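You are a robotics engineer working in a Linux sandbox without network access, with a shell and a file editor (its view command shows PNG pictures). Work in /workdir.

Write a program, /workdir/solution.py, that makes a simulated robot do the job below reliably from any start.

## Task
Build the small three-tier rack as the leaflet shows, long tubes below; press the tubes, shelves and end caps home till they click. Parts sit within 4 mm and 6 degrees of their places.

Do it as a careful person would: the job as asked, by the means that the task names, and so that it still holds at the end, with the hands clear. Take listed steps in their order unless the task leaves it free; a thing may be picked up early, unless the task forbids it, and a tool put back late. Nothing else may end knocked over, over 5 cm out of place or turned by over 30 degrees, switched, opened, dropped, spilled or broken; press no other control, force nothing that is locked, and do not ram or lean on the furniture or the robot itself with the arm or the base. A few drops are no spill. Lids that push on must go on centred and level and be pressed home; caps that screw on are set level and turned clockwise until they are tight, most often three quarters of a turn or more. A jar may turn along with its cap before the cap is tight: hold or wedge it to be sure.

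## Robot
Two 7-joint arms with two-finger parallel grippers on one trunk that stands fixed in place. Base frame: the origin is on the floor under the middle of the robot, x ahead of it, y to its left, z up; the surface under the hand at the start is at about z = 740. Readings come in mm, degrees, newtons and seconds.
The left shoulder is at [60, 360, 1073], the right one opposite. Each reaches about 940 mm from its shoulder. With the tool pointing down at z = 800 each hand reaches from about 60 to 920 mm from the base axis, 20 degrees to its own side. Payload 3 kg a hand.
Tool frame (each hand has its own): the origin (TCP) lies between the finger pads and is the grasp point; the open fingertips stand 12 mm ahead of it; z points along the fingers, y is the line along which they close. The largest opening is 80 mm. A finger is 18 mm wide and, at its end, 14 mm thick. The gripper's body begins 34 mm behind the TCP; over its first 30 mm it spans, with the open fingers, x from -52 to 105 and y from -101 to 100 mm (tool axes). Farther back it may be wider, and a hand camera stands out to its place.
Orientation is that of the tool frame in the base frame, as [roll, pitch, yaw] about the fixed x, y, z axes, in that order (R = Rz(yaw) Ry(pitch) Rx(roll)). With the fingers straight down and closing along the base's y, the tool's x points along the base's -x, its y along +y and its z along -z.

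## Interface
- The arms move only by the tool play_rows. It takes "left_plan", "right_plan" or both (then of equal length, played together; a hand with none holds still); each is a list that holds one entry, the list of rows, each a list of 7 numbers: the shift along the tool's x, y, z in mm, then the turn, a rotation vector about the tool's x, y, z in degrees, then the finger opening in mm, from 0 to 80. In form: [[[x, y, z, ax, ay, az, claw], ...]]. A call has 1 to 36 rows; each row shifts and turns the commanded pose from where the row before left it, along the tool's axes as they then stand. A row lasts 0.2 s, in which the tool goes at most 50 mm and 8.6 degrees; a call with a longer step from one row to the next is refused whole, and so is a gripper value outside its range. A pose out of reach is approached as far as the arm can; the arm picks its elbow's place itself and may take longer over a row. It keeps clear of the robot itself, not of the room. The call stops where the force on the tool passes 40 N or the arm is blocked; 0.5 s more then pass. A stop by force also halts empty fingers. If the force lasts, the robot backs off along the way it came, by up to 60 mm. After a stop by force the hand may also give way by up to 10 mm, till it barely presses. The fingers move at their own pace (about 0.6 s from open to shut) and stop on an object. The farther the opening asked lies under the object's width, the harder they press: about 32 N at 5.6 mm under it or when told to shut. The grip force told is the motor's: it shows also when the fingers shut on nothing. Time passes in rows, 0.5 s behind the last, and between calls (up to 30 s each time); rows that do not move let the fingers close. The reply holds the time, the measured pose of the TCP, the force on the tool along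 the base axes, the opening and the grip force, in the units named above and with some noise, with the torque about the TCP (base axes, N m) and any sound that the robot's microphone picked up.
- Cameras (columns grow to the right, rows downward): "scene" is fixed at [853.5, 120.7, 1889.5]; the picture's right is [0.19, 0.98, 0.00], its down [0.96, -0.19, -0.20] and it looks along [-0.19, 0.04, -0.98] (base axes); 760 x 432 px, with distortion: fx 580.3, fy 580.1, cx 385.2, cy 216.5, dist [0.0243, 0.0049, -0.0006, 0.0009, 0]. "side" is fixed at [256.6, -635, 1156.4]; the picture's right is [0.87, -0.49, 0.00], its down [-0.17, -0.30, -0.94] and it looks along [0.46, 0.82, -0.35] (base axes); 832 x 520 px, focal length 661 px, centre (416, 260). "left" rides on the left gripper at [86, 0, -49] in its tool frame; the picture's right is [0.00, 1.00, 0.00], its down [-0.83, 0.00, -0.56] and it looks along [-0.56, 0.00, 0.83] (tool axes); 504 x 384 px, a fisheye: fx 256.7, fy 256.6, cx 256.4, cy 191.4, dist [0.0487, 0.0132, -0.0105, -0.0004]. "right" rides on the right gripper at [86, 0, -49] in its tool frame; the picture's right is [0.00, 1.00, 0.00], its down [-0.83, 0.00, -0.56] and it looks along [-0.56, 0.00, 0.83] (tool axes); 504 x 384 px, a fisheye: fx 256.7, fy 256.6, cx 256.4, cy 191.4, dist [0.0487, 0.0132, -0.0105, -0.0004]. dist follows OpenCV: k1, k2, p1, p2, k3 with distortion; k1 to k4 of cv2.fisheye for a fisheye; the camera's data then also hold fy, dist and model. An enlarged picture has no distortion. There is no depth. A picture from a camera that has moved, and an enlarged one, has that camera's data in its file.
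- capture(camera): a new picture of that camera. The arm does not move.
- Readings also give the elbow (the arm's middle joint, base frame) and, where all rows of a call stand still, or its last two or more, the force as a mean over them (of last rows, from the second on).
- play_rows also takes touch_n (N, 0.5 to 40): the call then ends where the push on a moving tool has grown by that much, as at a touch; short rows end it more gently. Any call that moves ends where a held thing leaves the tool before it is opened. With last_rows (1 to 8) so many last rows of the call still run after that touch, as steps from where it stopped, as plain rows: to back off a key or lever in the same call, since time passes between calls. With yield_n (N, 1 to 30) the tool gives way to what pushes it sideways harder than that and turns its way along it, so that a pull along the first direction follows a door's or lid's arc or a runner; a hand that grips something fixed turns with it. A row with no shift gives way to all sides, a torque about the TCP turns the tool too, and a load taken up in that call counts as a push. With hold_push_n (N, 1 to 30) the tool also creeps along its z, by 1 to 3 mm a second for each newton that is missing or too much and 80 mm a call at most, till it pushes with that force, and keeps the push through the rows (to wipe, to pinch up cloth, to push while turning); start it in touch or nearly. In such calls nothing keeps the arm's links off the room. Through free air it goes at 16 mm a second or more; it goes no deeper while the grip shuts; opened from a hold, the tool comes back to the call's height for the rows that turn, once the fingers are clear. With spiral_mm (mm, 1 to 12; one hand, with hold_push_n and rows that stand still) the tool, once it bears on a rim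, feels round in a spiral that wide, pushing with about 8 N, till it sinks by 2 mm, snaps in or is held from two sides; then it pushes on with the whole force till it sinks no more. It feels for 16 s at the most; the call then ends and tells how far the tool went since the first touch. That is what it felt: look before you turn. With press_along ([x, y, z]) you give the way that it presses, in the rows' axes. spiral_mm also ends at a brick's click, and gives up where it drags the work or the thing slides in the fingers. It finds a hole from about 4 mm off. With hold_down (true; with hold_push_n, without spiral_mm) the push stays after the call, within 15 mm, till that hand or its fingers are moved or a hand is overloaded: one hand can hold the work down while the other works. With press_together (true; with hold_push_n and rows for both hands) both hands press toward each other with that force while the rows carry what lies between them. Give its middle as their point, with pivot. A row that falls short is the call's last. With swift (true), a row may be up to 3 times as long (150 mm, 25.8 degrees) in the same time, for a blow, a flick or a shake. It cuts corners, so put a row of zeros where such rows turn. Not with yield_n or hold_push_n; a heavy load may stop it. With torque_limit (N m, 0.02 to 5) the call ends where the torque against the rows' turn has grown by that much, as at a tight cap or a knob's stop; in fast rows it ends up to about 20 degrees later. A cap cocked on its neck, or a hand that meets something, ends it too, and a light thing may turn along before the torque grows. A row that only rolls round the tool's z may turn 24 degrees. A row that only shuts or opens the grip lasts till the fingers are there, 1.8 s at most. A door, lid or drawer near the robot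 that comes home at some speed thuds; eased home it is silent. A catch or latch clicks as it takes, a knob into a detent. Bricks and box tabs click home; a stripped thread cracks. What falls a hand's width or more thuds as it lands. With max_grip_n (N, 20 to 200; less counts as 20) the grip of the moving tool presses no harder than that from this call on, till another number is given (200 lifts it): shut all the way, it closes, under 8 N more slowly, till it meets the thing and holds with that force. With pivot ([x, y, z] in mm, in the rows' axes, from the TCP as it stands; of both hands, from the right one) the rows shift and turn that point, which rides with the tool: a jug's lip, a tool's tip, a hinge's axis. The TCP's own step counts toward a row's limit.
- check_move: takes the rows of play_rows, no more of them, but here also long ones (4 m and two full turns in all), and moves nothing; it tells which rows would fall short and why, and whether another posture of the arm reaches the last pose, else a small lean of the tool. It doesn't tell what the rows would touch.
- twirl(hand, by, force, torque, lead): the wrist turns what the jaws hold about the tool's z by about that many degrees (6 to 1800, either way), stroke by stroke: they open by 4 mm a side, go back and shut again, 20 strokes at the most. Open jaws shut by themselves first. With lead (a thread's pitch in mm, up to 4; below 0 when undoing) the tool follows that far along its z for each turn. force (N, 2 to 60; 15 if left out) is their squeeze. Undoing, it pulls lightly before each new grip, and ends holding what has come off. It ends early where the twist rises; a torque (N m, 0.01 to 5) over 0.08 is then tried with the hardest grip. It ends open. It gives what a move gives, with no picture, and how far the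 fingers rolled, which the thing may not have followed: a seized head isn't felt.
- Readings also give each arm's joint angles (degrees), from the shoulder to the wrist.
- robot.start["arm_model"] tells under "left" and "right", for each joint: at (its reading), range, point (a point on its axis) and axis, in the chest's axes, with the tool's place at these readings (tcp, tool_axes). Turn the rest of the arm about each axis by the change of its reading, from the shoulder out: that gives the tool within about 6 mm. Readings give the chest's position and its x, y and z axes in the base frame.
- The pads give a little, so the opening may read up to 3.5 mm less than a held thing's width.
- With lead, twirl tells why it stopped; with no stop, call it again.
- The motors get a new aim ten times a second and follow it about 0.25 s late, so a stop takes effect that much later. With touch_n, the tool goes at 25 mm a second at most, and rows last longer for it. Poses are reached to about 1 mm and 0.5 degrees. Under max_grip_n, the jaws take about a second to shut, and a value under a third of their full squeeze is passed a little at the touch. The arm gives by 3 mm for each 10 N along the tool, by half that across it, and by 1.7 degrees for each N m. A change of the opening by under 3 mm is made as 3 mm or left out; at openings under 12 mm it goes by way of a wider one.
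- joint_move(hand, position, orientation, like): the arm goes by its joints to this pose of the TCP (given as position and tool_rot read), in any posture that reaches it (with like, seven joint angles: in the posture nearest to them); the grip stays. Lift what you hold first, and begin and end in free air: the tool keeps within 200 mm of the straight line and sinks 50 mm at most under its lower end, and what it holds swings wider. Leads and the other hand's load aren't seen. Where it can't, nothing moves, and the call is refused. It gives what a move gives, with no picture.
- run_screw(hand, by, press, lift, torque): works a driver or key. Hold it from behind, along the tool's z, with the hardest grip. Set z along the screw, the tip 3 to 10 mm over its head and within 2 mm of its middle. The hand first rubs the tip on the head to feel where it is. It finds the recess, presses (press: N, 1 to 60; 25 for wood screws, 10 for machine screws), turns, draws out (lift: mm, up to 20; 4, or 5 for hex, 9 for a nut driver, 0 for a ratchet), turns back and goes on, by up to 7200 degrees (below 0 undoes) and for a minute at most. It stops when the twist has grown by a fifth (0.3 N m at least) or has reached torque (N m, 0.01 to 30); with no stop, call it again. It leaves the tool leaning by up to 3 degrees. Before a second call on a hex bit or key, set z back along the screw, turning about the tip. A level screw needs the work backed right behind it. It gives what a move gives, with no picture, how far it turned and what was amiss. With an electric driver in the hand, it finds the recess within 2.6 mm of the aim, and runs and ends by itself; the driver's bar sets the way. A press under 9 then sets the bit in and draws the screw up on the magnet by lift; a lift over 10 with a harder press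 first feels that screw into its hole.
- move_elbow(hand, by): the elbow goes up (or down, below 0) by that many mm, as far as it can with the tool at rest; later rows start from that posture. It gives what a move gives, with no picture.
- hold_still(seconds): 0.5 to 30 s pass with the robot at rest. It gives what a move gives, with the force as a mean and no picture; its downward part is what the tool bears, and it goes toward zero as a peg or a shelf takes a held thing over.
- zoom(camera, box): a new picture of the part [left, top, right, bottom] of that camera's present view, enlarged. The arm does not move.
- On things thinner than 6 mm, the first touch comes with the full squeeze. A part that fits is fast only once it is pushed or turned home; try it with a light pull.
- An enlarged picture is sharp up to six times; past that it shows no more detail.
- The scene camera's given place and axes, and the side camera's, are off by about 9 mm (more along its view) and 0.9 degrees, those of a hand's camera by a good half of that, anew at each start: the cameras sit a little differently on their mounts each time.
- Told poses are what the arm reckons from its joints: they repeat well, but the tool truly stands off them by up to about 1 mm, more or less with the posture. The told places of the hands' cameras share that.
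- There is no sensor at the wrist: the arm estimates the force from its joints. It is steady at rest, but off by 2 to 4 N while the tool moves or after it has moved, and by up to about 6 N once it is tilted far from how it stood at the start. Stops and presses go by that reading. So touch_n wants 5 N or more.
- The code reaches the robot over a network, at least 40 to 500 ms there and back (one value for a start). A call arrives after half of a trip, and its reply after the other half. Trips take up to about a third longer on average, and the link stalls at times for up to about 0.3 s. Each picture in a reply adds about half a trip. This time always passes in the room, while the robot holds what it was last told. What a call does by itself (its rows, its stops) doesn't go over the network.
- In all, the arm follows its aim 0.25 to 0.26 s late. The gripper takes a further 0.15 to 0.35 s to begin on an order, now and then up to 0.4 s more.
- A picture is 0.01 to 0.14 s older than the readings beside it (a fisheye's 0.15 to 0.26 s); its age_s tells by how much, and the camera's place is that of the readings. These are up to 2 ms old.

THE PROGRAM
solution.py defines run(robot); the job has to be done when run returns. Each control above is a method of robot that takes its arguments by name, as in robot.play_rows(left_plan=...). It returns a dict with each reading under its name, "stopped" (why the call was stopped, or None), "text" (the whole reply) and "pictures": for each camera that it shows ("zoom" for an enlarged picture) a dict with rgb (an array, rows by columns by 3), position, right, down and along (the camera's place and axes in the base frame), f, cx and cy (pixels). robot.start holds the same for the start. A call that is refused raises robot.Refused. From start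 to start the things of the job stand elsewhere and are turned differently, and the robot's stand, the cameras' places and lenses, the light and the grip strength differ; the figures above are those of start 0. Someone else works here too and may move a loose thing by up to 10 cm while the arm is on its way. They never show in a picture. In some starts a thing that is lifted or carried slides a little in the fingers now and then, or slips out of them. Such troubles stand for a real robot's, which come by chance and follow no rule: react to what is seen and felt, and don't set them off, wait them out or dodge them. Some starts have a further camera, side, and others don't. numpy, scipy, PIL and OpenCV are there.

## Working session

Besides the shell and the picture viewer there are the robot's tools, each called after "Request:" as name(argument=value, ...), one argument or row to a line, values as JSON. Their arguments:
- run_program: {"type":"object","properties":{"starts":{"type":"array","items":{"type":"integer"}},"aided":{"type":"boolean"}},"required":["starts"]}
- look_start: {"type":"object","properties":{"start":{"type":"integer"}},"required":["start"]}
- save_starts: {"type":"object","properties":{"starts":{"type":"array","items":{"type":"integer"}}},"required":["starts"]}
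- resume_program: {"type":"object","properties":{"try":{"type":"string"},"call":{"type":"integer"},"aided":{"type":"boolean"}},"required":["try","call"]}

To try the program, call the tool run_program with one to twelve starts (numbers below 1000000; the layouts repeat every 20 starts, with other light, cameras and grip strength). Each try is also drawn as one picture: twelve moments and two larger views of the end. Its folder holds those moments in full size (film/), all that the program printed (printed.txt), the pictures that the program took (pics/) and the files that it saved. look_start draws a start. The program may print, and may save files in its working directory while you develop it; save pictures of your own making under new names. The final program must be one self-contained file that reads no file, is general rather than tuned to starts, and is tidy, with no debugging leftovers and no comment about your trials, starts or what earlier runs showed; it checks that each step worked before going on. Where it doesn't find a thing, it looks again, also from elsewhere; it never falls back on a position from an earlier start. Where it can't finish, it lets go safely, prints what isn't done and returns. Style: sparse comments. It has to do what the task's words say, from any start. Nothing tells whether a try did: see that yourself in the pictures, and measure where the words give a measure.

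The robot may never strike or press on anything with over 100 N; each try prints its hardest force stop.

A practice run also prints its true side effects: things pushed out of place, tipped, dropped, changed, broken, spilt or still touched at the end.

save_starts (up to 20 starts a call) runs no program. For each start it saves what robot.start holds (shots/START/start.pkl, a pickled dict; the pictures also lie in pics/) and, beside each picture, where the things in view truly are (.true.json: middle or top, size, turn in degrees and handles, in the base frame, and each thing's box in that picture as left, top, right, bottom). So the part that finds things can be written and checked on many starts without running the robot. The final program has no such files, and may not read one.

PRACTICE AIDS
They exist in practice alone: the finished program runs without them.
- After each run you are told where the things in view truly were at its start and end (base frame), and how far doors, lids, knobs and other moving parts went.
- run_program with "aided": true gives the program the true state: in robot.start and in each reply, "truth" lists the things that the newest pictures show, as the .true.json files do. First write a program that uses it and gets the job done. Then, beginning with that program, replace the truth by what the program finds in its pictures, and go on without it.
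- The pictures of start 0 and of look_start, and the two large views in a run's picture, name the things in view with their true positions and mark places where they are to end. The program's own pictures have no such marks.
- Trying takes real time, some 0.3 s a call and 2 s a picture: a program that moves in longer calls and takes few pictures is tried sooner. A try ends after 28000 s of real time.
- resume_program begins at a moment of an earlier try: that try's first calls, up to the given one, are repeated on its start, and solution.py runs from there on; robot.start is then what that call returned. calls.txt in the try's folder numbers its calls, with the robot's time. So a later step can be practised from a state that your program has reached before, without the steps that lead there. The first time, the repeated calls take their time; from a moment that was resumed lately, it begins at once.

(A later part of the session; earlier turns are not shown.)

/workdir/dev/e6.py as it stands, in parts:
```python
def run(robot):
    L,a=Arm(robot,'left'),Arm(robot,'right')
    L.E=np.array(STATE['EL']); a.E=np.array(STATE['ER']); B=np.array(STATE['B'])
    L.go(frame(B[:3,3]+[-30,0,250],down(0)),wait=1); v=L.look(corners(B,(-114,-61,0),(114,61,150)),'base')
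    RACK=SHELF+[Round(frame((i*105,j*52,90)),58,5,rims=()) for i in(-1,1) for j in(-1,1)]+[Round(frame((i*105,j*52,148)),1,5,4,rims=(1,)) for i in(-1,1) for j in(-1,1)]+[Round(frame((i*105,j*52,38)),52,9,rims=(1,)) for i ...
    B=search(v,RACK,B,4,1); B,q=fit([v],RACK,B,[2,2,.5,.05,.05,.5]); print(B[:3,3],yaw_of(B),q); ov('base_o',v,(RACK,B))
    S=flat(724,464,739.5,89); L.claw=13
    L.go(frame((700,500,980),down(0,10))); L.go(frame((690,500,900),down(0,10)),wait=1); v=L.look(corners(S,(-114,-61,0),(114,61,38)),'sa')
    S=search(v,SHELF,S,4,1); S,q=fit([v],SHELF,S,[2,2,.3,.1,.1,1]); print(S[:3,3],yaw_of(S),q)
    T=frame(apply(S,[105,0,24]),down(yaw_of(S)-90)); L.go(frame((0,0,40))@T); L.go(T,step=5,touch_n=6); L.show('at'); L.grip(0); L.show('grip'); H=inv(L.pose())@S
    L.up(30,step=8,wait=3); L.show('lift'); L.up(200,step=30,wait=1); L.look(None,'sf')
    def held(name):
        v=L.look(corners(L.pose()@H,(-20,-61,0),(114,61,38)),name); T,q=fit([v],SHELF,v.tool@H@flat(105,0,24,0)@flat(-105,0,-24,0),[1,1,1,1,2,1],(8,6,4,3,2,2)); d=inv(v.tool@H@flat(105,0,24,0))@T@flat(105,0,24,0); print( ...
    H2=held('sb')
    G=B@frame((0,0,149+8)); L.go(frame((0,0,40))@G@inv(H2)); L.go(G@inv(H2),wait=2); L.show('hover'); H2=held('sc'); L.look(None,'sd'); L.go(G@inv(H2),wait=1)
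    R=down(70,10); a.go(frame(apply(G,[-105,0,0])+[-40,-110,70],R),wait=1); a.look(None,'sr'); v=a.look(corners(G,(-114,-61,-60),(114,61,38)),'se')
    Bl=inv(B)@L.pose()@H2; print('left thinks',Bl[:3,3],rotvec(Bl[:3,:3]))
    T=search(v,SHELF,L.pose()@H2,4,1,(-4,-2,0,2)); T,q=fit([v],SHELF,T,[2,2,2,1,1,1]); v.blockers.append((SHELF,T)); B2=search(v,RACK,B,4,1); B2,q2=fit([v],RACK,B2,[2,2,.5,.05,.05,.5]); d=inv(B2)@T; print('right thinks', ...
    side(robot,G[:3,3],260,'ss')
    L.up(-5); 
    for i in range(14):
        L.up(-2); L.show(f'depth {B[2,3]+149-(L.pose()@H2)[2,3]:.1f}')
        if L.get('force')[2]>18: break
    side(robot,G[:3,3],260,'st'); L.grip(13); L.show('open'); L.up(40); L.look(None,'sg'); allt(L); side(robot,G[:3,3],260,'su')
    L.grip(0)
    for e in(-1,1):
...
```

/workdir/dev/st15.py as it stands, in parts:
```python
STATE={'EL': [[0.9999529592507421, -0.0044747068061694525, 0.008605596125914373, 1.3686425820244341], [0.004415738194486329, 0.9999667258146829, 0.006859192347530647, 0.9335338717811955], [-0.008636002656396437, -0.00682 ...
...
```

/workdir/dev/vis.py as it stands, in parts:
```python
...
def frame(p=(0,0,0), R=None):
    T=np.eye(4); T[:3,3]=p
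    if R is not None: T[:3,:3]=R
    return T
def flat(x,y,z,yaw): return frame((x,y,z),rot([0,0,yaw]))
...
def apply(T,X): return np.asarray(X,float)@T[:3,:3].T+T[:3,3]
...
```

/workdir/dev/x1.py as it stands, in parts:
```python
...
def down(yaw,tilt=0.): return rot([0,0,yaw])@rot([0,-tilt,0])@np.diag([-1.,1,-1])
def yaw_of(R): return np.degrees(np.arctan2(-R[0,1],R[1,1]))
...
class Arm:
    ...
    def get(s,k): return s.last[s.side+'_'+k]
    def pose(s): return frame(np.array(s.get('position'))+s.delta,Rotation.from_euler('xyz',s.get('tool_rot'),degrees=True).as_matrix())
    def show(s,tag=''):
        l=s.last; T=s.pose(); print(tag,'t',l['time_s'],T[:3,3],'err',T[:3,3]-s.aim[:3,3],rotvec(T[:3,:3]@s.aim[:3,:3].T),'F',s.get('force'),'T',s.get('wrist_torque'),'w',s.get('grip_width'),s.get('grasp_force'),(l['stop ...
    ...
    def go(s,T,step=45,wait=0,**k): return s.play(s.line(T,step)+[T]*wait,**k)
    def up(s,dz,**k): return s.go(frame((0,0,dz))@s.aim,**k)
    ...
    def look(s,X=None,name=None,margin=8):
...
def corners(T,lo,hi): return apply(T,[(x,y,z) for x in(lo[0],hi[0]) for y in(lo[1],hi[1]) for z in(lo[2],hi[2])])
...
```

View /workdir/runs/010_start15/film.png

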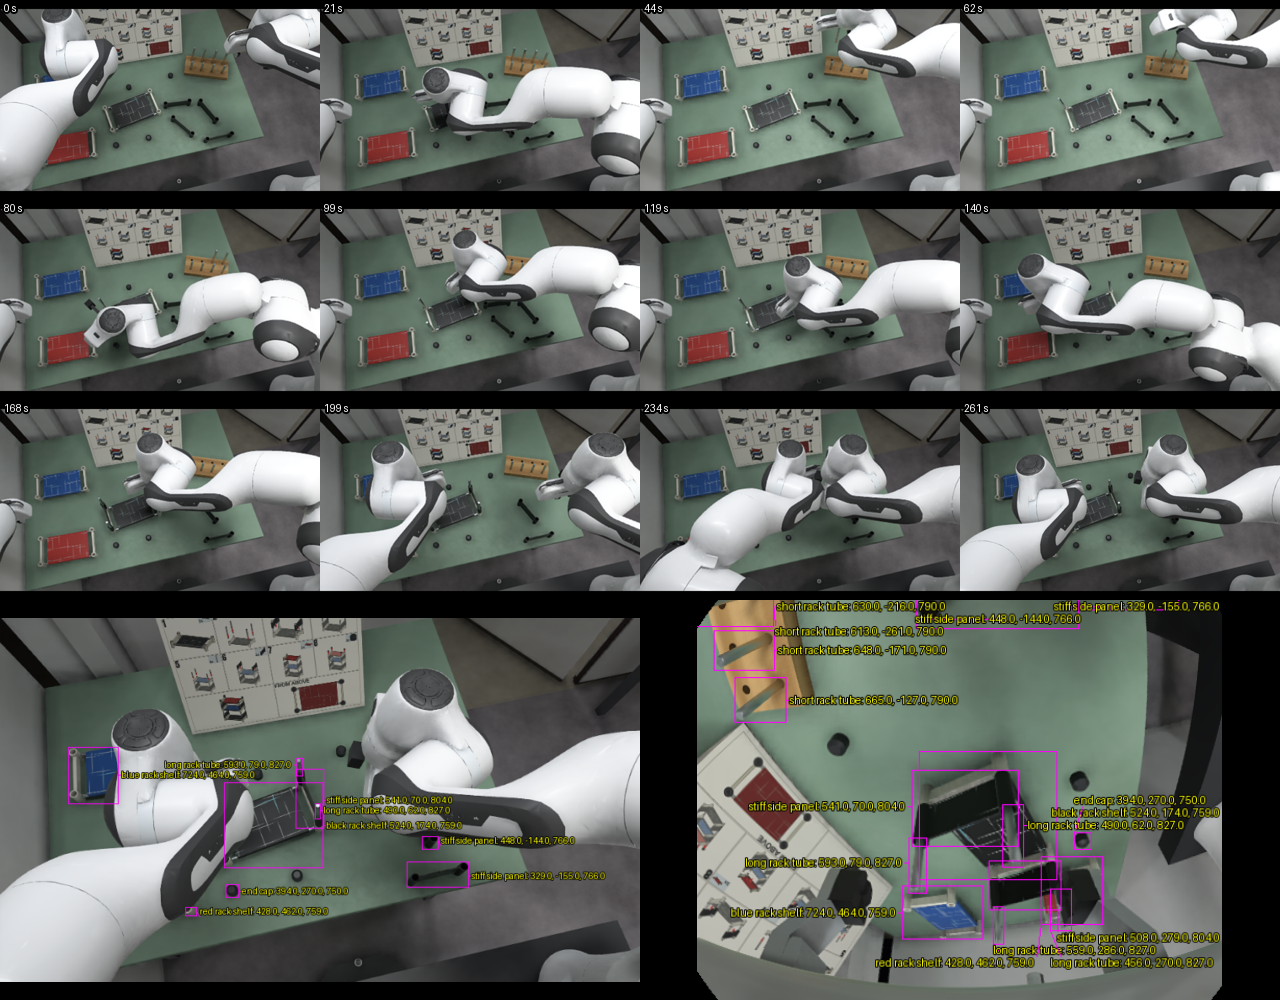

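```bash
cd /workdir; cat dev/tile.py; tail -c 2500 runs/010_start15/printed.txt; python3 dev/tile.py v/t1.png 2 700 shots/15/pics/000_scene.png shots/15/pics/000_side.png runs/010_start15/pics/150_left.png runs/010_start15/sa.png; cat shots/15/pics/000_scene.true.json | head -c 3000
```

```text
import cv2,sys,numpy as np
# tile.py out cols width files...
out,cols,w=sys.argv[1],int(sys.argv[2]),int(sys.argv[3]); ims=[]
for f in sys.argv[4:]:
    im=cv2.imread(f); im=cv2.resize(im,(w,int(im.shape[0]*w/im.shape[1])),interpolation=cv2.INTER_AREA if im.shape[1]>w else cv2.INTER_CUBIC)
    cv2.putText(im,f.split('/')[-1][:-4],(4,16),0,0.5,(0,255,255),1); ims.append(im)
h=max(i.shape[0] for i in ims); ims=[np.pad(i,((0,h-i.shape[0]),(0,0),(0,0))) for i in ims]
while len(ims)%cols: ims.append(np.zeros_like(ims[0]))
cv2.imwrite(out,np.vstack([np.hstack(ims[i:i+cols]) for i in range(0,len(ims),cols)]))
-0.04] F [-0.2, 1.0, 0.5] T [-0.09, 0.05, 0.13] w 0.0 25.6  {'stops so far': '1, the hardest at 43 N'}
press 1 -8.2 t 252.8 [507.13 278.9  910.5 ] err [-0.07 -0.05 -0.01] [-0.04  0.01 -0.03] F [-0.5, 1.0, 0.2] T [-0.1, 0.01, 0.07] w 0.0 25.8  {'stops so far': '1, the hardest at 43 N'}
press 1 -10.2 t 253.7 [507.13 279.   908.5 ] err [-0.05  0.04 -0.01] [-0.03  0.01 -0.02] F [-0.4, 0.7, 0.6] T [-0.15, 0.02, 0.06] w 0.0 25.4  {'stops so far': '1, the hardest at 43 N'}
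press 1 -12.2 t 254.6 [507.23 279.1  906.5 ] err [ 0.04  0.09 -0.01] [-0.03  0.   -0.02] F [0.9, 0.7, 0.8] T [-0.15, 0.11, 0.07] w 0.0 25.4  {'stops so far': '1, the hardest at 43 N'}
press 1 -14.2 t 255.4 [507.13 278.8  904.5 ] err [-0.04 -0.14 -0.  ] [-0.02  0.   -0.02] F [1.3, -0.5, -0.2] T [0.07, 0.21, 0.08] w 0.0 25.7  {'stops so far': '1, the hardest at 43 N'}
press 1 -16.3 t 256.4 [507.03 278.9  902.4 ] err [-0.1  -0.03 -0.07] [-0.02  0.   -0.01] F [0.9, 0.1, 0.4] T [-0.1, 0.15, -0.03] w 0.0 25.4  {'stops so far': '1, the hardest at 43 N'}
press 1 -18.3 t 257.2 [507.13 278.9  900.4 ] err [-0.   -0.02 -0.05] [-0.01  0.   -0.01] F [0.1, -0.5, 0.4] T [0.03, 0.09, 0.05] w 0.0 25.7  {'stops so far': '1, the hardest at 43 N'}
press 1 -20.2 t 258.2 [506.93 278.8  898.5 ] err [-0.14 -0.09  0.03] [-0.01  0.   -0.01] F [0.9, -0.8, 1.3] T [0.06, 0.12, 0.07] w 0.0 26.0  {'stops so far': '1, the hardest at 43 N'}
press 1 -22.3 t 259.1 [506.93 278.9  896.4 ] err [-0.1   0.01 -0.05] [-0.01  0.   -0.01] F [0.0, -0.8, 0.8] T [0.11, 0.04, 0.08] w 0.0 25.7  {'stops so far': '1, the hardest at 43 N'}
press 1 -24.2 t 260.0 [506.93 278.7  894.5 ] err [-0.07 -0.13  0.04] [-0.01  0.   -0.01] F [0.2, -0.6, 1.2] T [-0.02, 0.11, 0.03] w 0.0 26.1  {'stops so far': '1, the hardest at 43 N'}
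   TRUTH [('black rac', [524.0, 174.0, 759.0], 99.0, 0, [740.0, 778.0]), ('stiff sid', [541.0, 70.0, 804.0], 99.0, 0, [778.0, 830.0]), ('stiff sid', [508.0, 279.0, 804.0], -81.0, 0, [778.0, 830.0]), ('long rack', [559.0, 286.0, 827.0], -61.0, 0, [764.0, 889.0]), ('long rack', [456.0, 270.0, 827.0], -87.0, 0, [764.0, 889.0]), ('long rack', [593.0, 79.0, 827.0], -81.0, 0, [764.0, 889.0]), ('long rack', [490.0, 62.0, 827.0], -81.0, 0, [764.0, 889.0])]
B [[-0.15682785433597016, -0.9876256439849104, 0.0007819512558158301, 523.5995481200856], [0.987625201540917, -0.15682670872470708, 0.0013582016928056415, 174.71651787039366], [-0.0012187639796858182, 0.0009852786238584736, 0.9999987719194432, 739.8690563043605], [0.0, 0.0, 0.0, 1.0]]
{"time_s": 0.0, "things": [{"name": "black rack shelf", "centre": [526.0, 177.0, 759.0], "size": [228.0, 122.0, 38.0], "yaw": 100.0, "tilt": 0, "foot_top_z": [740.0, 778.0], "box": [244, 189, 382, 296]}, {"name": "stiff side panel", "centre": [329.0, -155.0, 766.0], "size": [18.0, 122.0, 52.0], "yaw": -180.0, "tilt": 0, "foot_top_z": [740.0, 792.0], "box": [483, 289, 556, 319]}, {"name": "stiff side panel", "centre": [407.0, -20.0, 766.0], "size": [18.0, 122.0, 52.0], "yaw": 126.0, "tilt": 0, "foot_top_z": [740.0, 792.0], "box": [405, 251, 462, 306]}, {"name": "stiff side panel", "centre": [448.0, -144.0, 766.0], "size": [18.0, 122.0, 52.0], "yaw": 114.0, "tilt": 0, "foot_top_z": [740.0, 792.0], "box": [468, 212, 520, 274]}, {"name": "stiff side panel", "centre": [511.0, -23.0, 766.0], "size": [18.0, 122.0, 52.0], "yaw": -6.0, "tilt": 0, "foot_top_z": [740.0, 792.0], "box": [388, 212, 455, 237]}, {"name": "long rack tube", "centre": [709.0, -143.0, 807.0], "size": [10.0, 10.0, 125.0], "yaw": -111.0, "tilt": 0, "foot_top_z": [745.0, 870.0], "box":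 [452, 90, 465, 124]}, {"name": "long rack tube", "centre": [692.0, -188.0, 807.0], "size": [10.0, 10.0, 125.0], "yaw": -111.0, "tilt": 0, "foot_top_z": [745.0, 870.0], "box": [477, 93, 490, 127]}, {"name": "long rack tube", "centre": [675.0, -233.0, 807.0], "size": [10.0, 10.0, 125.0], "yaw": -111.0, "tilt": 0, "foot_top_z": [745.0, 870.0], "box": [501, 97, 517, 130]}, {"name": "long rack tube", "centre": [658.0, -278.0, 807.0], "size": [10.0, 10.0, 125.0], "yaw": -111.0, "tilt": 0, "foot_top_z": [745.0, 870.0], "box": [525, 104, 542, 133]}, {"name": "blue rack shelf", "centre": [724.0, 464.0, 759.0], "size": [228.0, 122.0, 38.0], "yaw": 89.0, "tilt": 0, "foot_top_z": [740.0, 778.0], "box": [81, 155, 133, 177]}, {"name": "short rack tube", "centre": [665.0, -126.0, 790.0], "size": [10.0, 10.0, 90.0], "yaw": -111.0, "tilt": 0, "foot_top_z": [745.0, 835.0], "box": [450, 123, 460, 145]}, {"name": "short rack tube", "centre": [647.0, -171.0, 790.0], "size": [10.0, 10.0, 90.0], "yaw": -111.0, "tilt": 0, "foot_top_z": [745.0, 835.0], "box": [474, 126, 486, 149]}, {"name": "short rack tube", "centre": [630.0, -216.0, 790.0], "size": [10.0, 10.0, 90.0], "yaw": -111.0, "tilt": 0, "foot_top_z": [745.0, 835.0], "box": [499, 129, 512, 152]}, {"name": "short rack tube", "centre": [613.0, -260.0, 790.0], "size": [10.0, 10.0, 90.0], "yaw": -111.0, "tilt": 0, "foot_top_z": [745.0, 835.0], "box": [524, 132, 538, 154]}, {"name": "red rack shelf", "centre": [428.0, 462.0, 759.0], "size": [228.0, 122.0, 38.0], "yaw": -92.0, "tilt": 0, "foot_top_z": [740.0, 778.0], "box": [100, 281, 233, 377]}, {"name": "end cap", "centre": [394.0, 270.0, 750.0], "size": [24.0, 24.0, 20.0], "yaw": -19.0, "tilt": 0, "foot_top_z": [740.0, 760.0], "box": [268, 316, 283, 331]}]}
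```

```bash
cd /workdir; python3 - <<'E'
s=open('dev/e6.py').read()
s=s.replace("S=flat(724,464,739.5,89); L.claw=13","S=flat(724,464,739.5,89+180); L.claw=13")
s=s.replace("T=frame(apply(S,[105,0,24]),down(yaw_of(S)-90))","T=frame(apply(S,[105,0,24]),down(yaw_of(S)+90))")
s=s.replace("G=B@frame((0,0,149+8))","G=B@flat(0,0,149+8,180)")
s=s.replace("R=down(70,10); a.go(frame(apply(G,[-105,0,0])+[-40,-110,70],R),wait=1); a.look(None,'sr'); v=a.look(corners(G,(-114,-61,-60),(114,61,38)),'se')","v=L.look(corners(G,(-114,-61,-60),(114,61,38)),'se')")
s=s.replace("L.go(frame((700,500,980),down(0,10))); L.go(frame((690,500,900),down(0,10)),wait=1)","L.go(frame((700,420,980),down(0,10))); L.go(frame((690,420,900),down(0,10)),wait=1)")
s=s.replace("print('right thinks'","print('same picture'")
open('dev/e6.py','w').write(s)
E
cat dev/vis.py dev/x1.py dev/st15.py dev/e6.py > solution.py
```

```text
(no output)
```

Request:
resume_program(
  try="009_start15",
  call=112,
  aided=true,
)

```text
start 15: the program ran to its end; ended at 251 s after 71 calls; force stops 0; side effects: none; picture: runs/011_start15/film.png
truly, at the start (base frame, mm): black rack shelf middle [526.0, 177.0, 759.0], turned 100.0 degrees; stiff side panel middle [329.0, -155.0, 766.0], turned -180.0 degrees; stiff side panel middle [407.0, -20.0, 766.0], turned 126.0 degrees; stiff side panel middle [448.0, -144.0, 766.0], turned 114.0 degrees; stiff side panel middle [511.0, -23.0, 766.0], turned -6.0 degrees; long rack tube middle [709.0, -143.0, 807.0], turned -111.0 degrees; long rack tube middle [692.0, -188.0, 807.0], turned -111.0 degrees; long rack tube middle [675.0, -233.0, 807.0], turned -111.0 degrees; long rack tube middle [658.0, -278.0, 807.0], turned -111.0 degrees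; blue rack shelf middle [724.0, 464.0, 759.0], turned 89.0 degrees; short rack tube middle [665.0, -126.0, 790.0], turned -111.0 degrees; short rack tube middle [647.0, -171.0, 790.0], turned -111.0 degrees; short rack tube middle [630.0, -216.0, 790.0], turned -111.0 degrees; short rack tube middle [613.0, -260.0, 790.0], turned -111.0 degrees; red rack shelf middle [428.0, 462.0, 759.0], turned -92.0 degrees; end cap middle [394.0, 270.0, 750.0], turned -19.0 degrees
truly, at the end (base frame, mm): black rack shelf middle [525.0, 175.0, 759.0], turned 99.0 degrees; stiff side panel middle [329.0, -155.0, 766.0], turned -180.0 degrees; stiff side panel middle [541.0, 70.0, 804.0], turned 99.0 degrees; stiff side panel middle [448.0, -144.0, 766.0], turned 114.0 degrees; stiff side panel middle [509.0, 280.0, 804.0], turned -81.0 degrees; long rack tube middle [560.0, 287.0, 827.0], turned -61.0 degrees; long rack tube middle [457.0, 271.0, 827.0], turned -87.0 degrees; long rack tube middle [593.0, 79.0, 827.0], turned -81.0 degrees; long rack tube middle [490.0, 63.0, 827.0], turned -81.0 degrees; blue rack shelf middle [525.0, 175.0, 895.0], turned 99.0 degrees; short rack tube middle [665.0, -127.0, 790.0], turned -111.0 degrees; short rack tube middle [648.0, -171.0, 790.0], turned -111.0 degrees; short rack tube middle [630.0, -216.0, 790.0], turned -111.0 degrees; short rack tube middle [613.0, -261.0, 790.0], turned -111.0 degrees; red rack shelf middle [428.0, 462.0, 759.0], turned -92.0 degrees; end cap middle [394.0, 270.0, 750.0], turned -19.0 degrees
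, 0, [764.0, 889.0]), ('long rack', [490.0, 63.0, 827.0], -81.0, 0, [764.0, 889.0]), ('blue rack', [525.0, 176.0, 895.0], 99.0, 0, [876.0, 914.0])]
press 1 5.9 t 240.1 [507.62 278.53 924.6 ] err [ 0.14 -0.09 -0.14] [ 0.01 -0.08 -0.  ] F [0.1, 0.0, -0.8] T [0.02, 0.26, 0.12] w 0.0 25.5  
press 1 3.9 t 241.0 [507.32 278.53 922.6 ] err [-0.11 -0.06 -0.1 ] [ 0.01 -0.06  0.08] F [0.5, -0.5, 0.0] T [0.02, 0.33, 0.18] w 0.0 25.0  
press 1 2.4 t 241.9 [507.32 278.43 921.1 ] err [-0.08 -0.11  0.28] [ 0.01 -0.05 -0.02] F [-0.4, 0.1, 2.3] T [0.07, 0.29, 0.11] w 0.0 25.8  
press 1 2.1 t 242.8 [507.52 278.33 920.8 ] err [ 0.12 -0.21  1.98] [ 0.01 -0.05 -0.02] F [-1.4, 0.5, 5.2] T [0.02, 0.22, 0.06] w 0.0 25.7  
press 1 1.1 t 243.7 [507.92 278.33 919.8 ] err [ 0.52 -0.21  2.98] [-0.09 -0.07 -0.02] F [-1.4, 1.1, 7.9] T [-0.1, 0.18, 0.04] w 0.0 25.9  
press 1 1.1 t 244.6 [508.02 278.33 919.8 ] err [ 0.62 -0.21  4.98] [-0.09 -0.07 -0.02] F [-4.0, 1.8, 13.0] T [-0.1, 0.21, 0.01] w 0.0 25.7  
press 1 1.0 t 245.5 [508.22 278.13 919.7 ] err [ 0.82 -0.41  6.88] [-0.17 -0.18 -0.02] F [-2.2, 2.1, 17.0] T [-0.15, 0.23, 0.07] w 0.0 26.3  
press 1 1.0 t 246.4 [508.22 278.13 919.7 ] err [ 0.82 -0.41  8.88] [-0.17 -0.18 -0.02] F [-4.1, 2.2, 22.2] T [-0.15, 0.28, 0.05] w 0.0 26.0  
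press 1 1.0 t 247.3 [508.32 278.13 919.7 ] err [ 0.92 -0.41 10.88] [-0.17 -0.18 -0.02] F [-5.1, 2.6, 26.3] T [-0.16, 0.31, 0.04] w 0.0 25.5  
press 1 1.0 t 248.2 [508.32 278.13 919.7 ] err [ 0.92 -0.41 12.88] [-0.27 -0.2  -0.02] F [-6.9, 3.2, 31.5] T [-0.15, 0.36, 0.04] w 0.0 25.5  
press 1 1.0 t 249.1 [508.42 278.13 919.7 ] err [ 1.02 -0.41 14.88] [-0.27 -0.2  -0.12] F [-8.1, 3.5, 35.1] T [-0.14, 0.42, 0.05] w 0.0 25.5  
   TRUTH [('black rac', [525.0, 175.0, 759.0], 99.0, 0, [740.0, 778.0]), ('stiff sid', [541.0, 70.0, 804.0], 99.0, 0, [778.0, 830.0]), ('stiff sid', [509.0, 280.0, 804.0], -81.0, 0, [778.0, 830.0]), ('long rack', [560.0, 287.0, 827.0], -61.0, 0, [764.0, 889.0]), ('long rack', [457.0, 271.0, 827.0], -87.0, 0, [764.0, 889.0]), ('long rack', [593.0, 79.0, 827.0], -81.0, 0, [764.0, 889.0]), ('long rack', [490.0, 63.0, 827.0], -81.0, 0, [764.0, 889.0]), ('blue rack', [525.0, 175.0, 895.0], 99.0, 0, [876.0, 914.0])]
B [[-0.156502747273495, -0.9876772329751758, 0.0007573363509448137, 523.6272115062429], [0.9876767608385414, -0.15650162764950198, 0.0013625867103029222, 174.54666667165188], [-0.0012272715001197393, 0.0009612520775272153, 0.9999987848988158, 739.7998898674223], [0.0, 0.0, 0.0, 1.0]]
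```

```bash
cd /workdir; cut -c1-260 runs/011_start15/printed.txt | head -48; cd runs/011_start15; python3 ../../dev/tile.py ../../v/t1.png 3 500 sf.png sb_o.png sc_o.png sd.png se_o.png sg.png ss.png st.png su.png
```

```text
[523.63 174.55 739.8 ] 99.00390031692372 0.612882137298584
[723.57 463.89 739.22] -91.31542189406775 0.8090968728065491
at t 191.1 [720.73 359.03 763.25] err [-0.31  0.08  0.02] [ 0.08 -0.08  0.09] F [0.7, 0.3, -0.3] T [-0.15, 0.07, 0.03] w 13.2 0.0  
grip t 192.4 [720.73 358.93 763.15] err [-0.21 -0.02 -0.06] [ 0.06 -0.07  0.07] F [0.8, 0.1, -0.3] T [-0.1, 0.09, 0.0] w 7.7 33.0  
lift t 194.5 [721.33 359.03 793.05] err [ 0.27  0.06 -0.11] [-0.03 -0.05  0.06] F [-0.2, 1.4, -1.1] T [-0.23, -0.06, -0.05] w 7.7 33.2  
held [ 0.45  0.06 -0.37] [-0.05  0.02  0.18] 0.7419748902320862
hover t 201.0 [539.48  72.   921.  ] err [-0.11  0.38 -0.15] [ 0.09 -0.06 -0.11] F [1.2, -0.2, -0.6] T [0.02, 0.18, 0.02] w 7.7 32.7  
held [ 0.49 -0.22 -0.34] [-0.15  0.04  0.11] 0.7109082937240601
left thinks [  0.36  -0.04 157.49] [ -0.33  -0.02 179.79]
same picture [  1.19   0.57 157.26] [ -0.17  -0.11 179.65] 0.7077031135559082 0.7111321687698364
depth -1.5 t 205.5 [539.43  71.55 914.3 ] err [-0.22 -0.01 -0.02] [ 0.12  0.03 -0.11] F [0.7, 0.7, 0.4] T [-0.2, 0.13, 0.06] w 7.7 32.9  
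depth 0.7 t 206.4 [539.53  71.35 912.1 ] err [-0.08 -0.15 -0.16] [ 0.1   0.02 -0.09] F [0.1, 1.3, 0.1] T [-0.26, 0.04, 0.05] w 7.7 33.5  
depth 2.3 t 207.3 [539.53  71.45 910.5 ] err [-0.06 -0.03  0.17] [ 0.08  0.02 -0.07] F [0.1, 0.6, 0.3] T [-0.22, 0.14, 0.09] w 7.7 33.0  
depth 4.5 t 208.2 [539.83  71.95 908.3 ] err [ 0.17  0.33 -0.02] [ 0.05  0.09 -0.06] F [-0.4, -0.2, 1.5] T [-0.02, 0.04, 0.19] w 7.7 32.7  
depth 6.5 t 209.1 [539.53  71.75 906.3 ] err [-0.09  0.09 -0.01] [ 0.05 -0.01 -0.04] F [-0.3, 0.0, 1.3] T [-0.12, -0.08, 0.09] w 7.7 33.0  
depth 9.0 t 210.0 [539.83  71.65 903.8 ] err [ 0.15 -0.01 -0.36] [ 0.04 -0.   -0.04] F [0.3, 0.0, 0.8] T [0.0, 0.06, 0.04] w 7.7 32.8  
depth 10.6 t 210.9 [540.03  71.55 902.2 ] err [ 0.24 -0.08  0.03] [ 0.03 -0.   -0.03] F [-0.1, 0.2, 0.3] T [-0.03, 0.09, 0.11] w 7.7 33.1  
depth 12.9 t 211.8 [539.93  71.55 899.9 ] err [ 0.1  -0.05 -0.19] [ 0.03 -0.   -0.02] F [0.4, 0.6, -0.1] T [-0.12, 0.02, 0.06] w 7.7 32.9  
depth 13.2 t 212.7 [540.13  71.45 899.4 ] err [ 0.21 -0.11  0.92] [ 0.09  0.09 -0.02] F [1.1, 0.7, 1.7] T [-0.14, 0.12, 0.01] w 7.7 33.1  
depth 13.7 t 213.6 [540.23  71.15 898.9 ] err [ 0.31 -0.41  2.42] [ 0.1  -0.01 -0.02] F [0.4, 1.6, 6.4] T [0.0, 0.31, 0.04] w 7.7 32.9  
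depth 14.1 t 214.5 [540.23  71.25 898.2 ] err [ 0.31 -0.31  3.72] [ 0.29  0.12 -0.02] F [-1.8, 2.5, 9.7] T [-0.01, 0.21, 0.12] w 7.7 33.0  
depth 14.2 t 215.4 [540.23  71.35 898.2 ] err [ 0.31 -0.21  5.72] [ 0.2   0.01 -0.02] F [0.0, 0.1, 12.5] T [-0.01, 0.29, 0.14] w 7.7 33.4  
depth 14.4 t 216.3 [540.33  71.25 898.2 ] err [ 0.41 -0.31  7.72] [ 0.1  -0.01 -0.02] F [-1.6, 2.6, 17.2] T [0.0, 0.3, 0.13] w 7.7 33.0  
depth 14.5 t 217.2 [540.43  71.25 898.1 ] err [ 0.51 -0.31  9.62] [ 0.1  -0.01  0.08] F [-2.9, 1.8, 21.1] T [0.02, 0.31, 0.14] w 7.7 32.7  
open t 219.9 [540.53  71.05 899.3 ] err [ 0.43 -0.35  7.57] [ 0.   -0.02 -0.01] F [0.5, 1.4, 0.9] T [-0.07, 0.19, 0.05] w 12.7 0.0  
   TRUTH [('black rac', [525.0, 175.0, 759.0], 99.0, 0, [740.0, 778.0]), ('stiff sid', [541.0, 71.0, 804.0], 99.0, 0, [778.0, 830.0]), ('stiff sid', [508.0, 280.0, 804.0], -81.0, 0, [778.0, 830.0]), ('long rack', [560.0, 287.0, 827.0], -61.0, 0, [764.0, 889.0]
press -1 4.7 t 225.4 [540.45  71.7  923.6 ] err [ 0.11  0.26 -0.73] [-0.19 -0.03  0.19] F [0.5, 1.4, 0.8] T [-0.22, 0.12, 0.11] w 0.0 26.5  
press -1 2.7 t 226.3 [540.55  71.7  921.6 ] err [ 0.14  0.18 -0.51] [-0.15 -0.02  0.15] F [0.3, 1.4, -0.1] T [-0.17, -0.01, 0.13] w 0.0 25.5  
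press -1 1.6 t 227.2 [540.55  71.4  920.5 ] err [ 0.1  -0.08  0.27] [-0.12 -0.02  0.12] F [0.4, 1.1, 1.7] T [-0.25, 0.08, 0.2] w 0.0 25.2  
press -1 1.4 t 228.1 [540.65  71.3  920.3 ] err [ 0.2  -0.18  2.07] [-0.12 -0.02  0.12] F [-0.4, 1.7, 4.4] T [-0.25, 0.1, 0.22] w 0.0 25.5  
press -1 0.4 t 229.0 [541.05  71.1  919.3 ] err [ 0.6  -0.38  3.07] [-0.11 -0.12  0.12] F [-1.2, 2.2, 7.4] T [-0.21, 0.16, 0.23] w 0.0 25.7  
press -1 0.4 t 229.9 [541.05  71.   919.3 ] err [ 0.6  -0.48  5.07] [-0.11 -0.12  0.12] F [-2.7, 3.3, 11.2] T [-0.19, 0.18, 0.24] w 0.0 25.4  
press -1 0.4 t 230.8 [541.05  71.   919.3 ] err [ 0.6  -0.48  7.07] [-0.19 -0.23  0.12] F [-1.6, 3.6, 14.8] T [-0.19, 0.19, 0.23] w 0.0 25.7  
press -1 0.3 t 231.7 [541.05  70.8  919.2 ] err [ 0.6  -0.68  8.97] [-0.19 -0.23  0.12] F [-2.4, 4.1, 18.7] T [-0.16, 0.22, 0.23] w 0.0 26.0  
press -1 0.5 t 232.6 [541.05  70.6  919.4 ] err [ 0.6  -0.88 11.17] [-0.29 -0.25  0.12] F [-4.6, 3.8, 23.0] T [-0.12, 0.22, 0.22] w 0.0 25.9  
press -1 0.5 t 233.5 [541.05  70.6  919.4 ] err [ 0.6  -0.88 13.17] [-0.29 -0.25  0.12] F [-5.5, 3.8, 26.8] T [-0.1, 0.24, 0.23] w 0.0 26.0  
press -1 0.5 t 234.4 [541.25  70.2  919.4 ] err [ 0.8  -1.28 15.17] [-0.29 -0.25  0.12] F [-6.6, 4.1, 30.9] T [-0.09, 0.27, 0.23] w 0.0 25.6  
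press -1 0.4 t 235.3 [541.65  69.4  919.3 ] err [ 1.2  -2.08 17.07] [-0.37 -0.36  0.12] F [-7.3, 3.6, 35.1] T [-0.01, 0.35, 0.27] w 0.0 26.1  
   TRUTH [('black rac', [525.0, 175.0, 759.0], 99.0, 0, [740.0, 778.0]), ('stiff sid', [541.0, 71.0, 804.0], 99.0, 0, [778.0, 830.0]), ('stiff sid', [508.0, 280.0, 804.0], -81.0, 0, [778.0, 830.0]), ('long rack', [560.0, 287.0, 827.0], -61.0, 0, [764.0, 889.0]
press 1 5.9 t 240.1 [507.62 278.53 924.6 ] err [ 0.14 -0.09 -0.14] [ 0.01 -0.08 -0.  ] F [0.1, 0.0, -0.8] T [0.02, 0.26, 0.12] w 0.0 25.5  
press 1 3.9 t 241.0 [507.32 278.53 922.6 ] err [-0.11 -0.06 -0.1 ] [ 0.01 -0.06  0.08] F [0.5, -0.5, 0.0] T [0.02, 0.33, 0.18] w 0.0 25.0  
press 1 2.4 t 241.9 [507.32 278.43 921.1 ] err [-0.08 -0.11  0.28] [ 0.01 -0.05 -0.02] F [-0.4, 0.1, 2.3] T [0.07, 0.29, 0.11] w 0.0 25.8  
press 1 2.1 t 242.8 [507.52 278.33 920.8 ] err [ 0.12 -0.21  1.98] [ 0.01 -0.05 -0.02] F [-1.4, 0.5, 5.2] T [0.02, 0.22, 0.06] w 0.0 25.7  
press 1 1.1 t 243.7 [507.92 278.33 919.8 ] err [ 0.52 -0.21  2.98] [-0.09 -0.07 -0.02] F [-1.4, 1.1, 7.9] T [-0.1, 0.18, 0.04] w 0.0 25.9  
press 1 1.1 t 244.6 [508.02 278.33 919.8 ] err [ 0.62 -0.21  4.98] [-0.09 -0.07 -0.02] F [-4.0, 1.8, 13.0] T [-0.1, 0.21, 0.01] w 0.0 25.7  
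press 1 1.0 t 245.5 [508.22 278.13 919.7 ] err [ 0.82 -0.41  6.88] [-0.17 -0.18 -0.02] F [-2.2, 2.1, 17.0] T [-0.15, 0.23, 0.07] w 0.0 26.3  
press 1 1.0 t 246.4 [508.22 278.13 919.7 ] err [ 0.82 -0.41  8.88] [-0.17 -0.18 -0.02] F [-4.1, 2.2, 22.2] T [-0.15, 0.28, 0.05] w 0.0 26.0  
press 1 1.0 t 247.3 [508.32 278.13 919.7 ] err [ 0.92 -0.41 10.88] [-0.17 -0.18 -0.02] F [-5.1, 2.6, 26.3] T [-0.16, 0.31, 0.04] w 0.0 25.5  
```

View /workdir/v/t1.png

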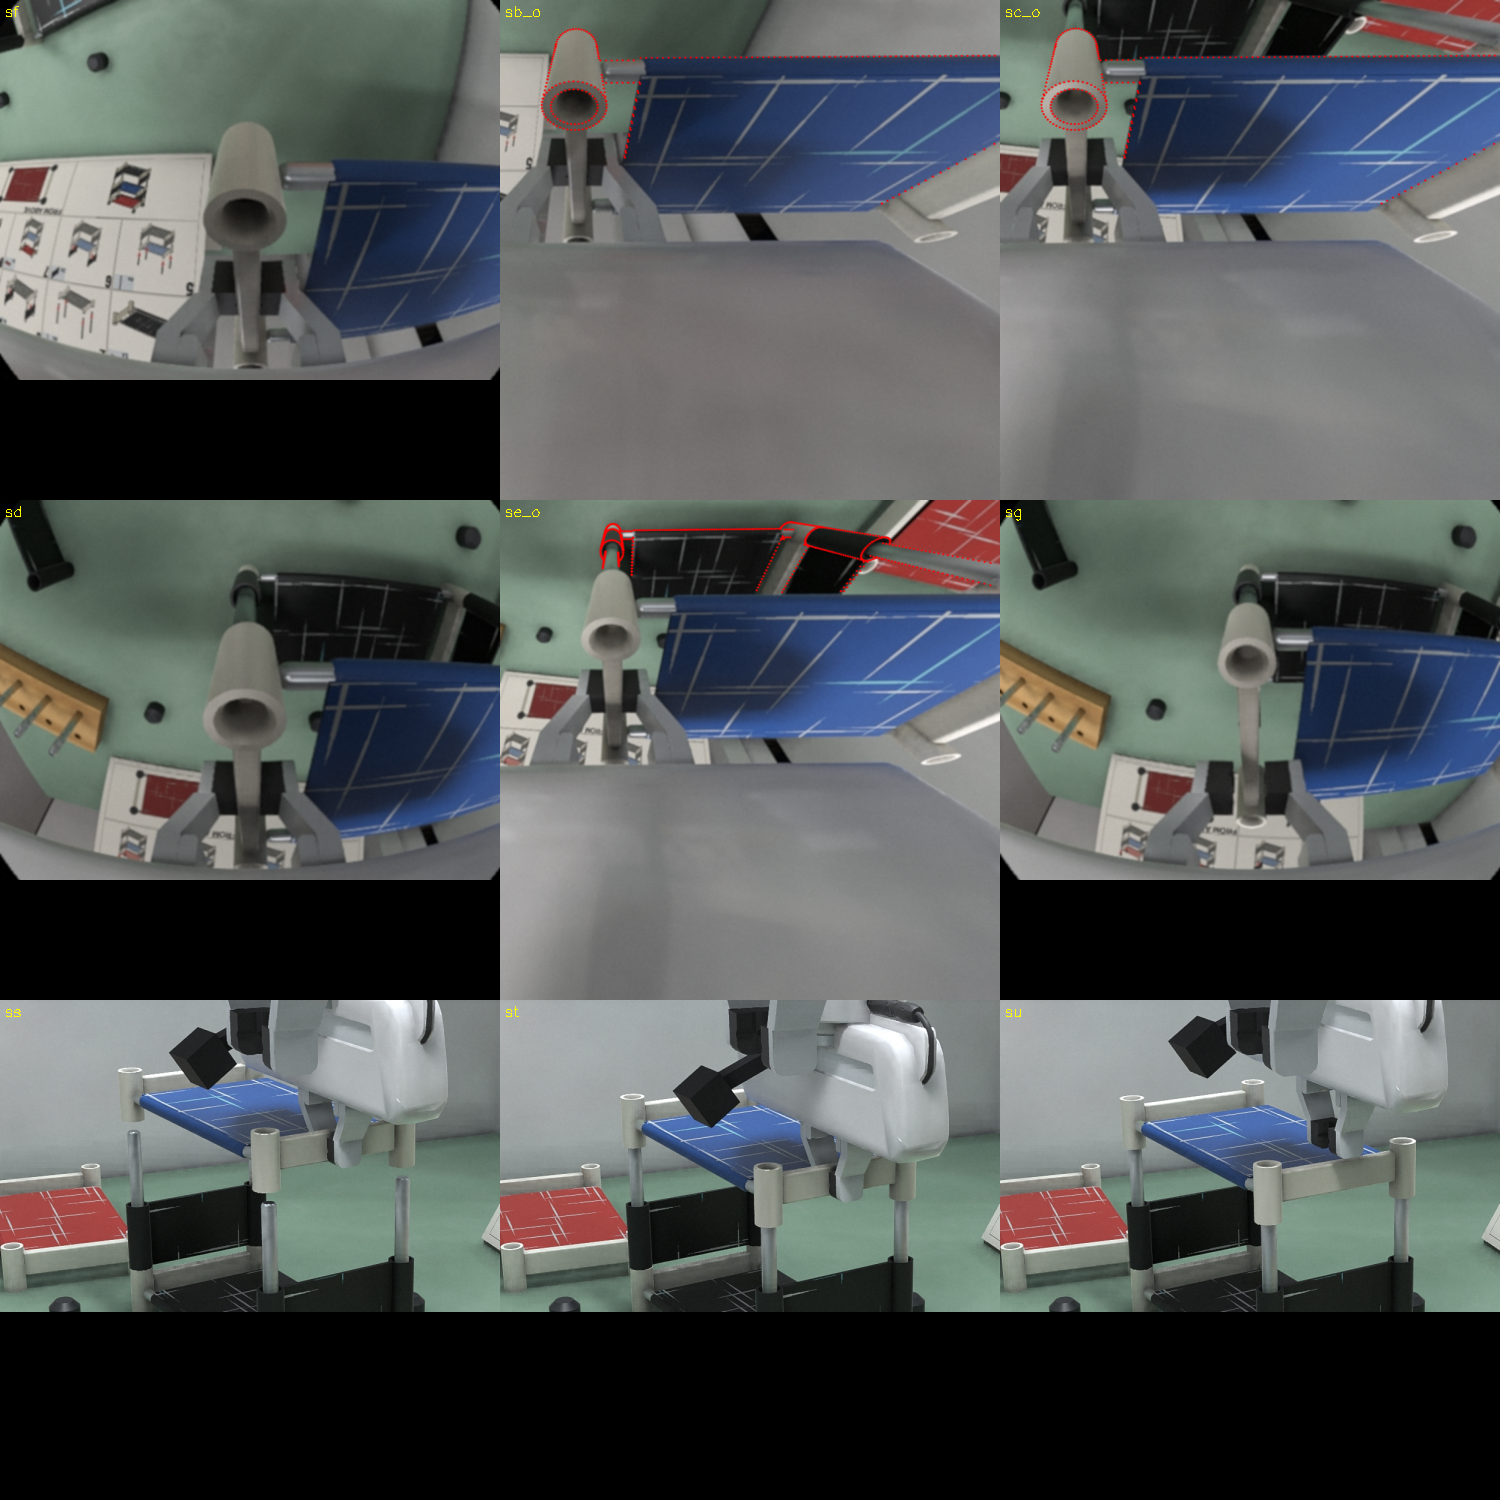

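```bash
cd /workdir; tail -3 runs/011_start15/calls.txt; cat > dev/e7.py <<'E'
def run(robot):
    L,a=Arm(robot,'left'),Arm(robot,'right')
    L.E=np.array(STATE['EL']); a.E=np.array(STATE['ER']); B=flat(524.6,175.3,740,99)
    L.claw=0; L.look(None)
    for e,j in((1,1),(1,-1),(-1,1),(-1,-1)):
        X=apply(B,[e*105,j*52,149-13+38+12]); R=down(yaw_of(B)-90); L.go(frame(X+[0,0,40],R)); L.go(frame(X+[0,0,4],R))
        for i in range(16):
            L.up(-2); L.show(f'press {e} {j} {L.pose()[2,3]-X[2]:.1f}')
            if L.get('force')[2]>32 or L.last['stopped']: break
        L.go(frame(X+[0,0,40],R)); L.look(None,f'sh{e}'); print([t['foot_top_z']+[t['tilt']] for t in L.truth if 'blue' in t['name']])
E
cat dev/vis.py dev/x1.py dev/st15.py dev/e7.py > solution.py
```

```text
181 249.1 s play_rows
182 250.2 s play_rows
183 250.4 s capture
```

Request:
resume_program(
  try="011_start15",
  call=182,
  aided=true,
)

```text
start 15: the program ran to its end; ended at 302 s after 57 calls; force stops 0; side effects: none; picture: runs/012_start15/film.png
truly, at the start (base frame, mm): black rack shelf middle [526.0, 177.0, 759.0], turned 100.0 degrees; stiff side panel middle [329.0, -155.0, 766.0], turned -180.0 degrees; stiff side panel middle [407.0, -20.0, 766.0], turned 126.0 degrees; stiff side panel middle [448.0, -144.0, 766.0], turned 114.0 degrees; stiff side panel middle [511.0, -23.0, 766.0], turned -6.0 degrees; long rack tube middle [709.0, -143.0, 807.0], turned -111.0 degrees; long rack tube middle [692.0, -188.0, 807.0], turned -111.0 degrees; long rack tube middle [675.0, -233.0, 807.0], turned -111.0 degrees; long rack tube middle [658.0, -278.0, 807.0], turned -111.0 degrees; blue rack shelf middle [724.0, 464.0, 759.0], turned 89.0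 degrees; short rack tube middle [665.0, -126.0, 790.0], turned -111.0 degrees; short rack tube middle [647.0, -171.0, 790.0], turned -111.0 degrees; short rack tube middle [630.0, -216.0, 790.0], turned -111.0 degrees; short rack tube middle [613.0, -260.0, 790.0], turned -111.0 degrees; red rack shelf middle [428.0, 462.0, 759.0], turned -92.0 degrees; end cap middle [394.0, 270.0, 750.0], turned -19.0 degrees
truly, at the end (base frame, mm): black rack shelf middle [526.0, 175.0, 759.0], turned 99.0 degrees; stiff side panel middle [329.0, -155.0, 766.0], turned -180.0 degrees; stiff side panel middle [541.0, 70.0, 804.0], turned 99.0 degrees; stiff side panel middle [448.0, -144.0, 766.0], turned 114.0 degrees; stiff side panel middle [510.0, 279.0, 804.0], turned -81.0 degrees; long rack tube middle [561.0, 287.0, 827.0], turned -62.0 degrees; long rack tube middle [458.0, 271.0, 827.0], turned -87.0 degrees; long rack tube middle [593.0, 79.0, 827.0], turned -81.0 degrees; long rack tube middle [490.0, 63.0, 827.0], turned -81.0 degrees; blue rack shelf middle [525.0, 175.0, 895.0], turned 99.0 degrees; short rack tube middle [665.0, -127.0, 790.0], turned -111.0 degrees; short rack tube middle [648.0, -171.0, 790.0], turned -111.0 degrees; short rack tube middle [630.0, -216.0, 790.0], turned -111.0 degrees; short rack tube middle [613.0, -261.0, 790.0], turned -111.0 degrees; red rack shelf middle [428.0, 462.0, 759.0], turned -92.0 degrees; end cap middle [394.0, 270.0, 750.0], turned -19.0 degrees
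s -1 1 -0.4 t 282.1 [490.04  62.65 925.6 ] err [ 0.22 -0.98  5.56] [-0.06 -0.24 -0.01] F [-3.1, 1.7, 15.1] T [0.12, 0.05, 0.13] w 0.0 25.2  
press -1 1 -0.5 t 283.1 [489.94  62.85 925.5 ] err [ 0.12 -0.78  7.46] [-0.15 -0.36  0.09] F [-2.4, 0.8, 18.6] T [0.13, 0.01, 0.13] w 0.0 25.9  
press -1 1 -0.4 t 283.9 [490.24  62.55 925.6 ] err [ 0.42 -1.08  9.56] [-0.13 -0.45  0.09] F [-4.1, 1.8, 23.3] T [0.15, 0.0, 0.14] w 0.0 25.6  
press -1 1 -0.5 t 284.8 [490.24  62.25 925.5 ] err [ 0.42 -1.38 11.46] [-0.21 -0.57  0.09] F [-4.8, 1.9, 27.4] T [0.15, 0.02, 0.16] w 0.0 25.7  
press -1 1 -0.5 t 285.8 [490.54  61.45 925.5 ] err [ 0.72 -2.18 13.46] [-0.21 -0.57  0.09] F [-6.3, 2.2, 31.4] T [0.13, 0.0, 0.1] w 0.0 26.0  
press -1 1 -0.5 t 286.6 [490.74  61.15 925.5 ] err [ 0.92 -2.48 15.46] [-0.31 -0.59  0.09] F [-8.2, 2.3, 35.7] T [0.13, 0.05, 0.13] w 0.0 25.6  
[[876.0, 914.0, 0]]
press -1 -1 1.7 t 291.3 [591.64  79.25 927.7 ] err [-0.39 -0.21 -0.31] [-0.01  0.08  0.  ] F [2.4, 0.8, 0.4] T [-0.13, 0.38, 0.06] w 0.0 25.8  
press -1 -1 0.4 t 292.2 [592.84  78.95 926.4 ] err [ 0.57 -0.36  0.27] [-0.01  0.06  0.  ] F [1.4, 0.0, 1.4] T [-0.02, 0.19, 0.0] w 0.0 25.9  
press -1 -1 -0.1 t 293.2 [592.44  78.95 925.9 ] err [ 0.17 -0.36  1.77] [ 0.01 -0.04  0.  ] F [1.4, -0.2, 4.3] T [0.04, 0.09, 0.08] w 0.0 25.5  
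press -1 -1 -0.2 t 294.1 [592.64  78.95 925.8 ] err [ 0.37 -0.36  3.67] [ 0.01 -0.04  0.  ] F [-0.2, 0.9, 8.6] T [0.05, 0.15, 0.09] w 0.0 26.4  
press -1 -1 -0.2 t 295.0 [592.54  78.85 925.8 ] err [ 0.27 -0.46  5.67] [-0.09 -0.05  0.  ] F [0.7, 0.8, 12.0] T [0.06, 0.16, 0.08] w 0.0 25.9  
press -1 -1 -0.3 t 295.9 [592.74  78.85 925.7 ] err [ 0.47 -0.46  7.57] [-0.18 -0.17 -0.  ] F [0.2, -0.3, 14.7] T [0.04, 0.19, 0.08] w 0.0 26.1  
press -1 -1 -0.3 t 296.8 [593.24  78.45 925.7 ] err [ 0.97 -0.86  9.57] [-0.18 -0.17 -0.  ] F [-1.2, 1.7, 19.5] T [0.07, 0.22, 0.1] w 0.0 25.9  
press -1 -1 -0.4 t 297.7 [593.84  78.55 925.6 ] err [ 1.57 -0.76 11.47] [-0.28 -0.18 -0.  ] F [-1.7, 1.3, 23.3] T [0.06, 0.34, 0.14] w 0.0 25.5  
press -1 -1 -0.4 t 298.6 [593.74  78.15 925.6 ] err [ 1.47 -1.16 13.47] [-0.26 -0.28 -0.  ] F [-2.2, 1.9, 26.8] T [0.07, 0.39, 0.15] w 0.0 25.8  
press -1 -1 -0.4 t 299.5 [594.14  78.25 925.6 ] err [ 1.87 -1.06 15.47] [-0.36 -0.3  -0.  ] F [-2.4, 1.8, 30.5] T [0.0, 0.39, 0.14] w 0.0 25.4  
press -1 -1 -0.4 t 300.4 [595.04  78.35 925.6 ] err [ 2.77 -0.96 17.47] [-0.44 -0.41 -0.  ] F [-2.3, 2.1, 35.0] T [-0.07, 0.34, 0.14] w 0.0 26.0  
[[876.0, 914.0, 0]]
```

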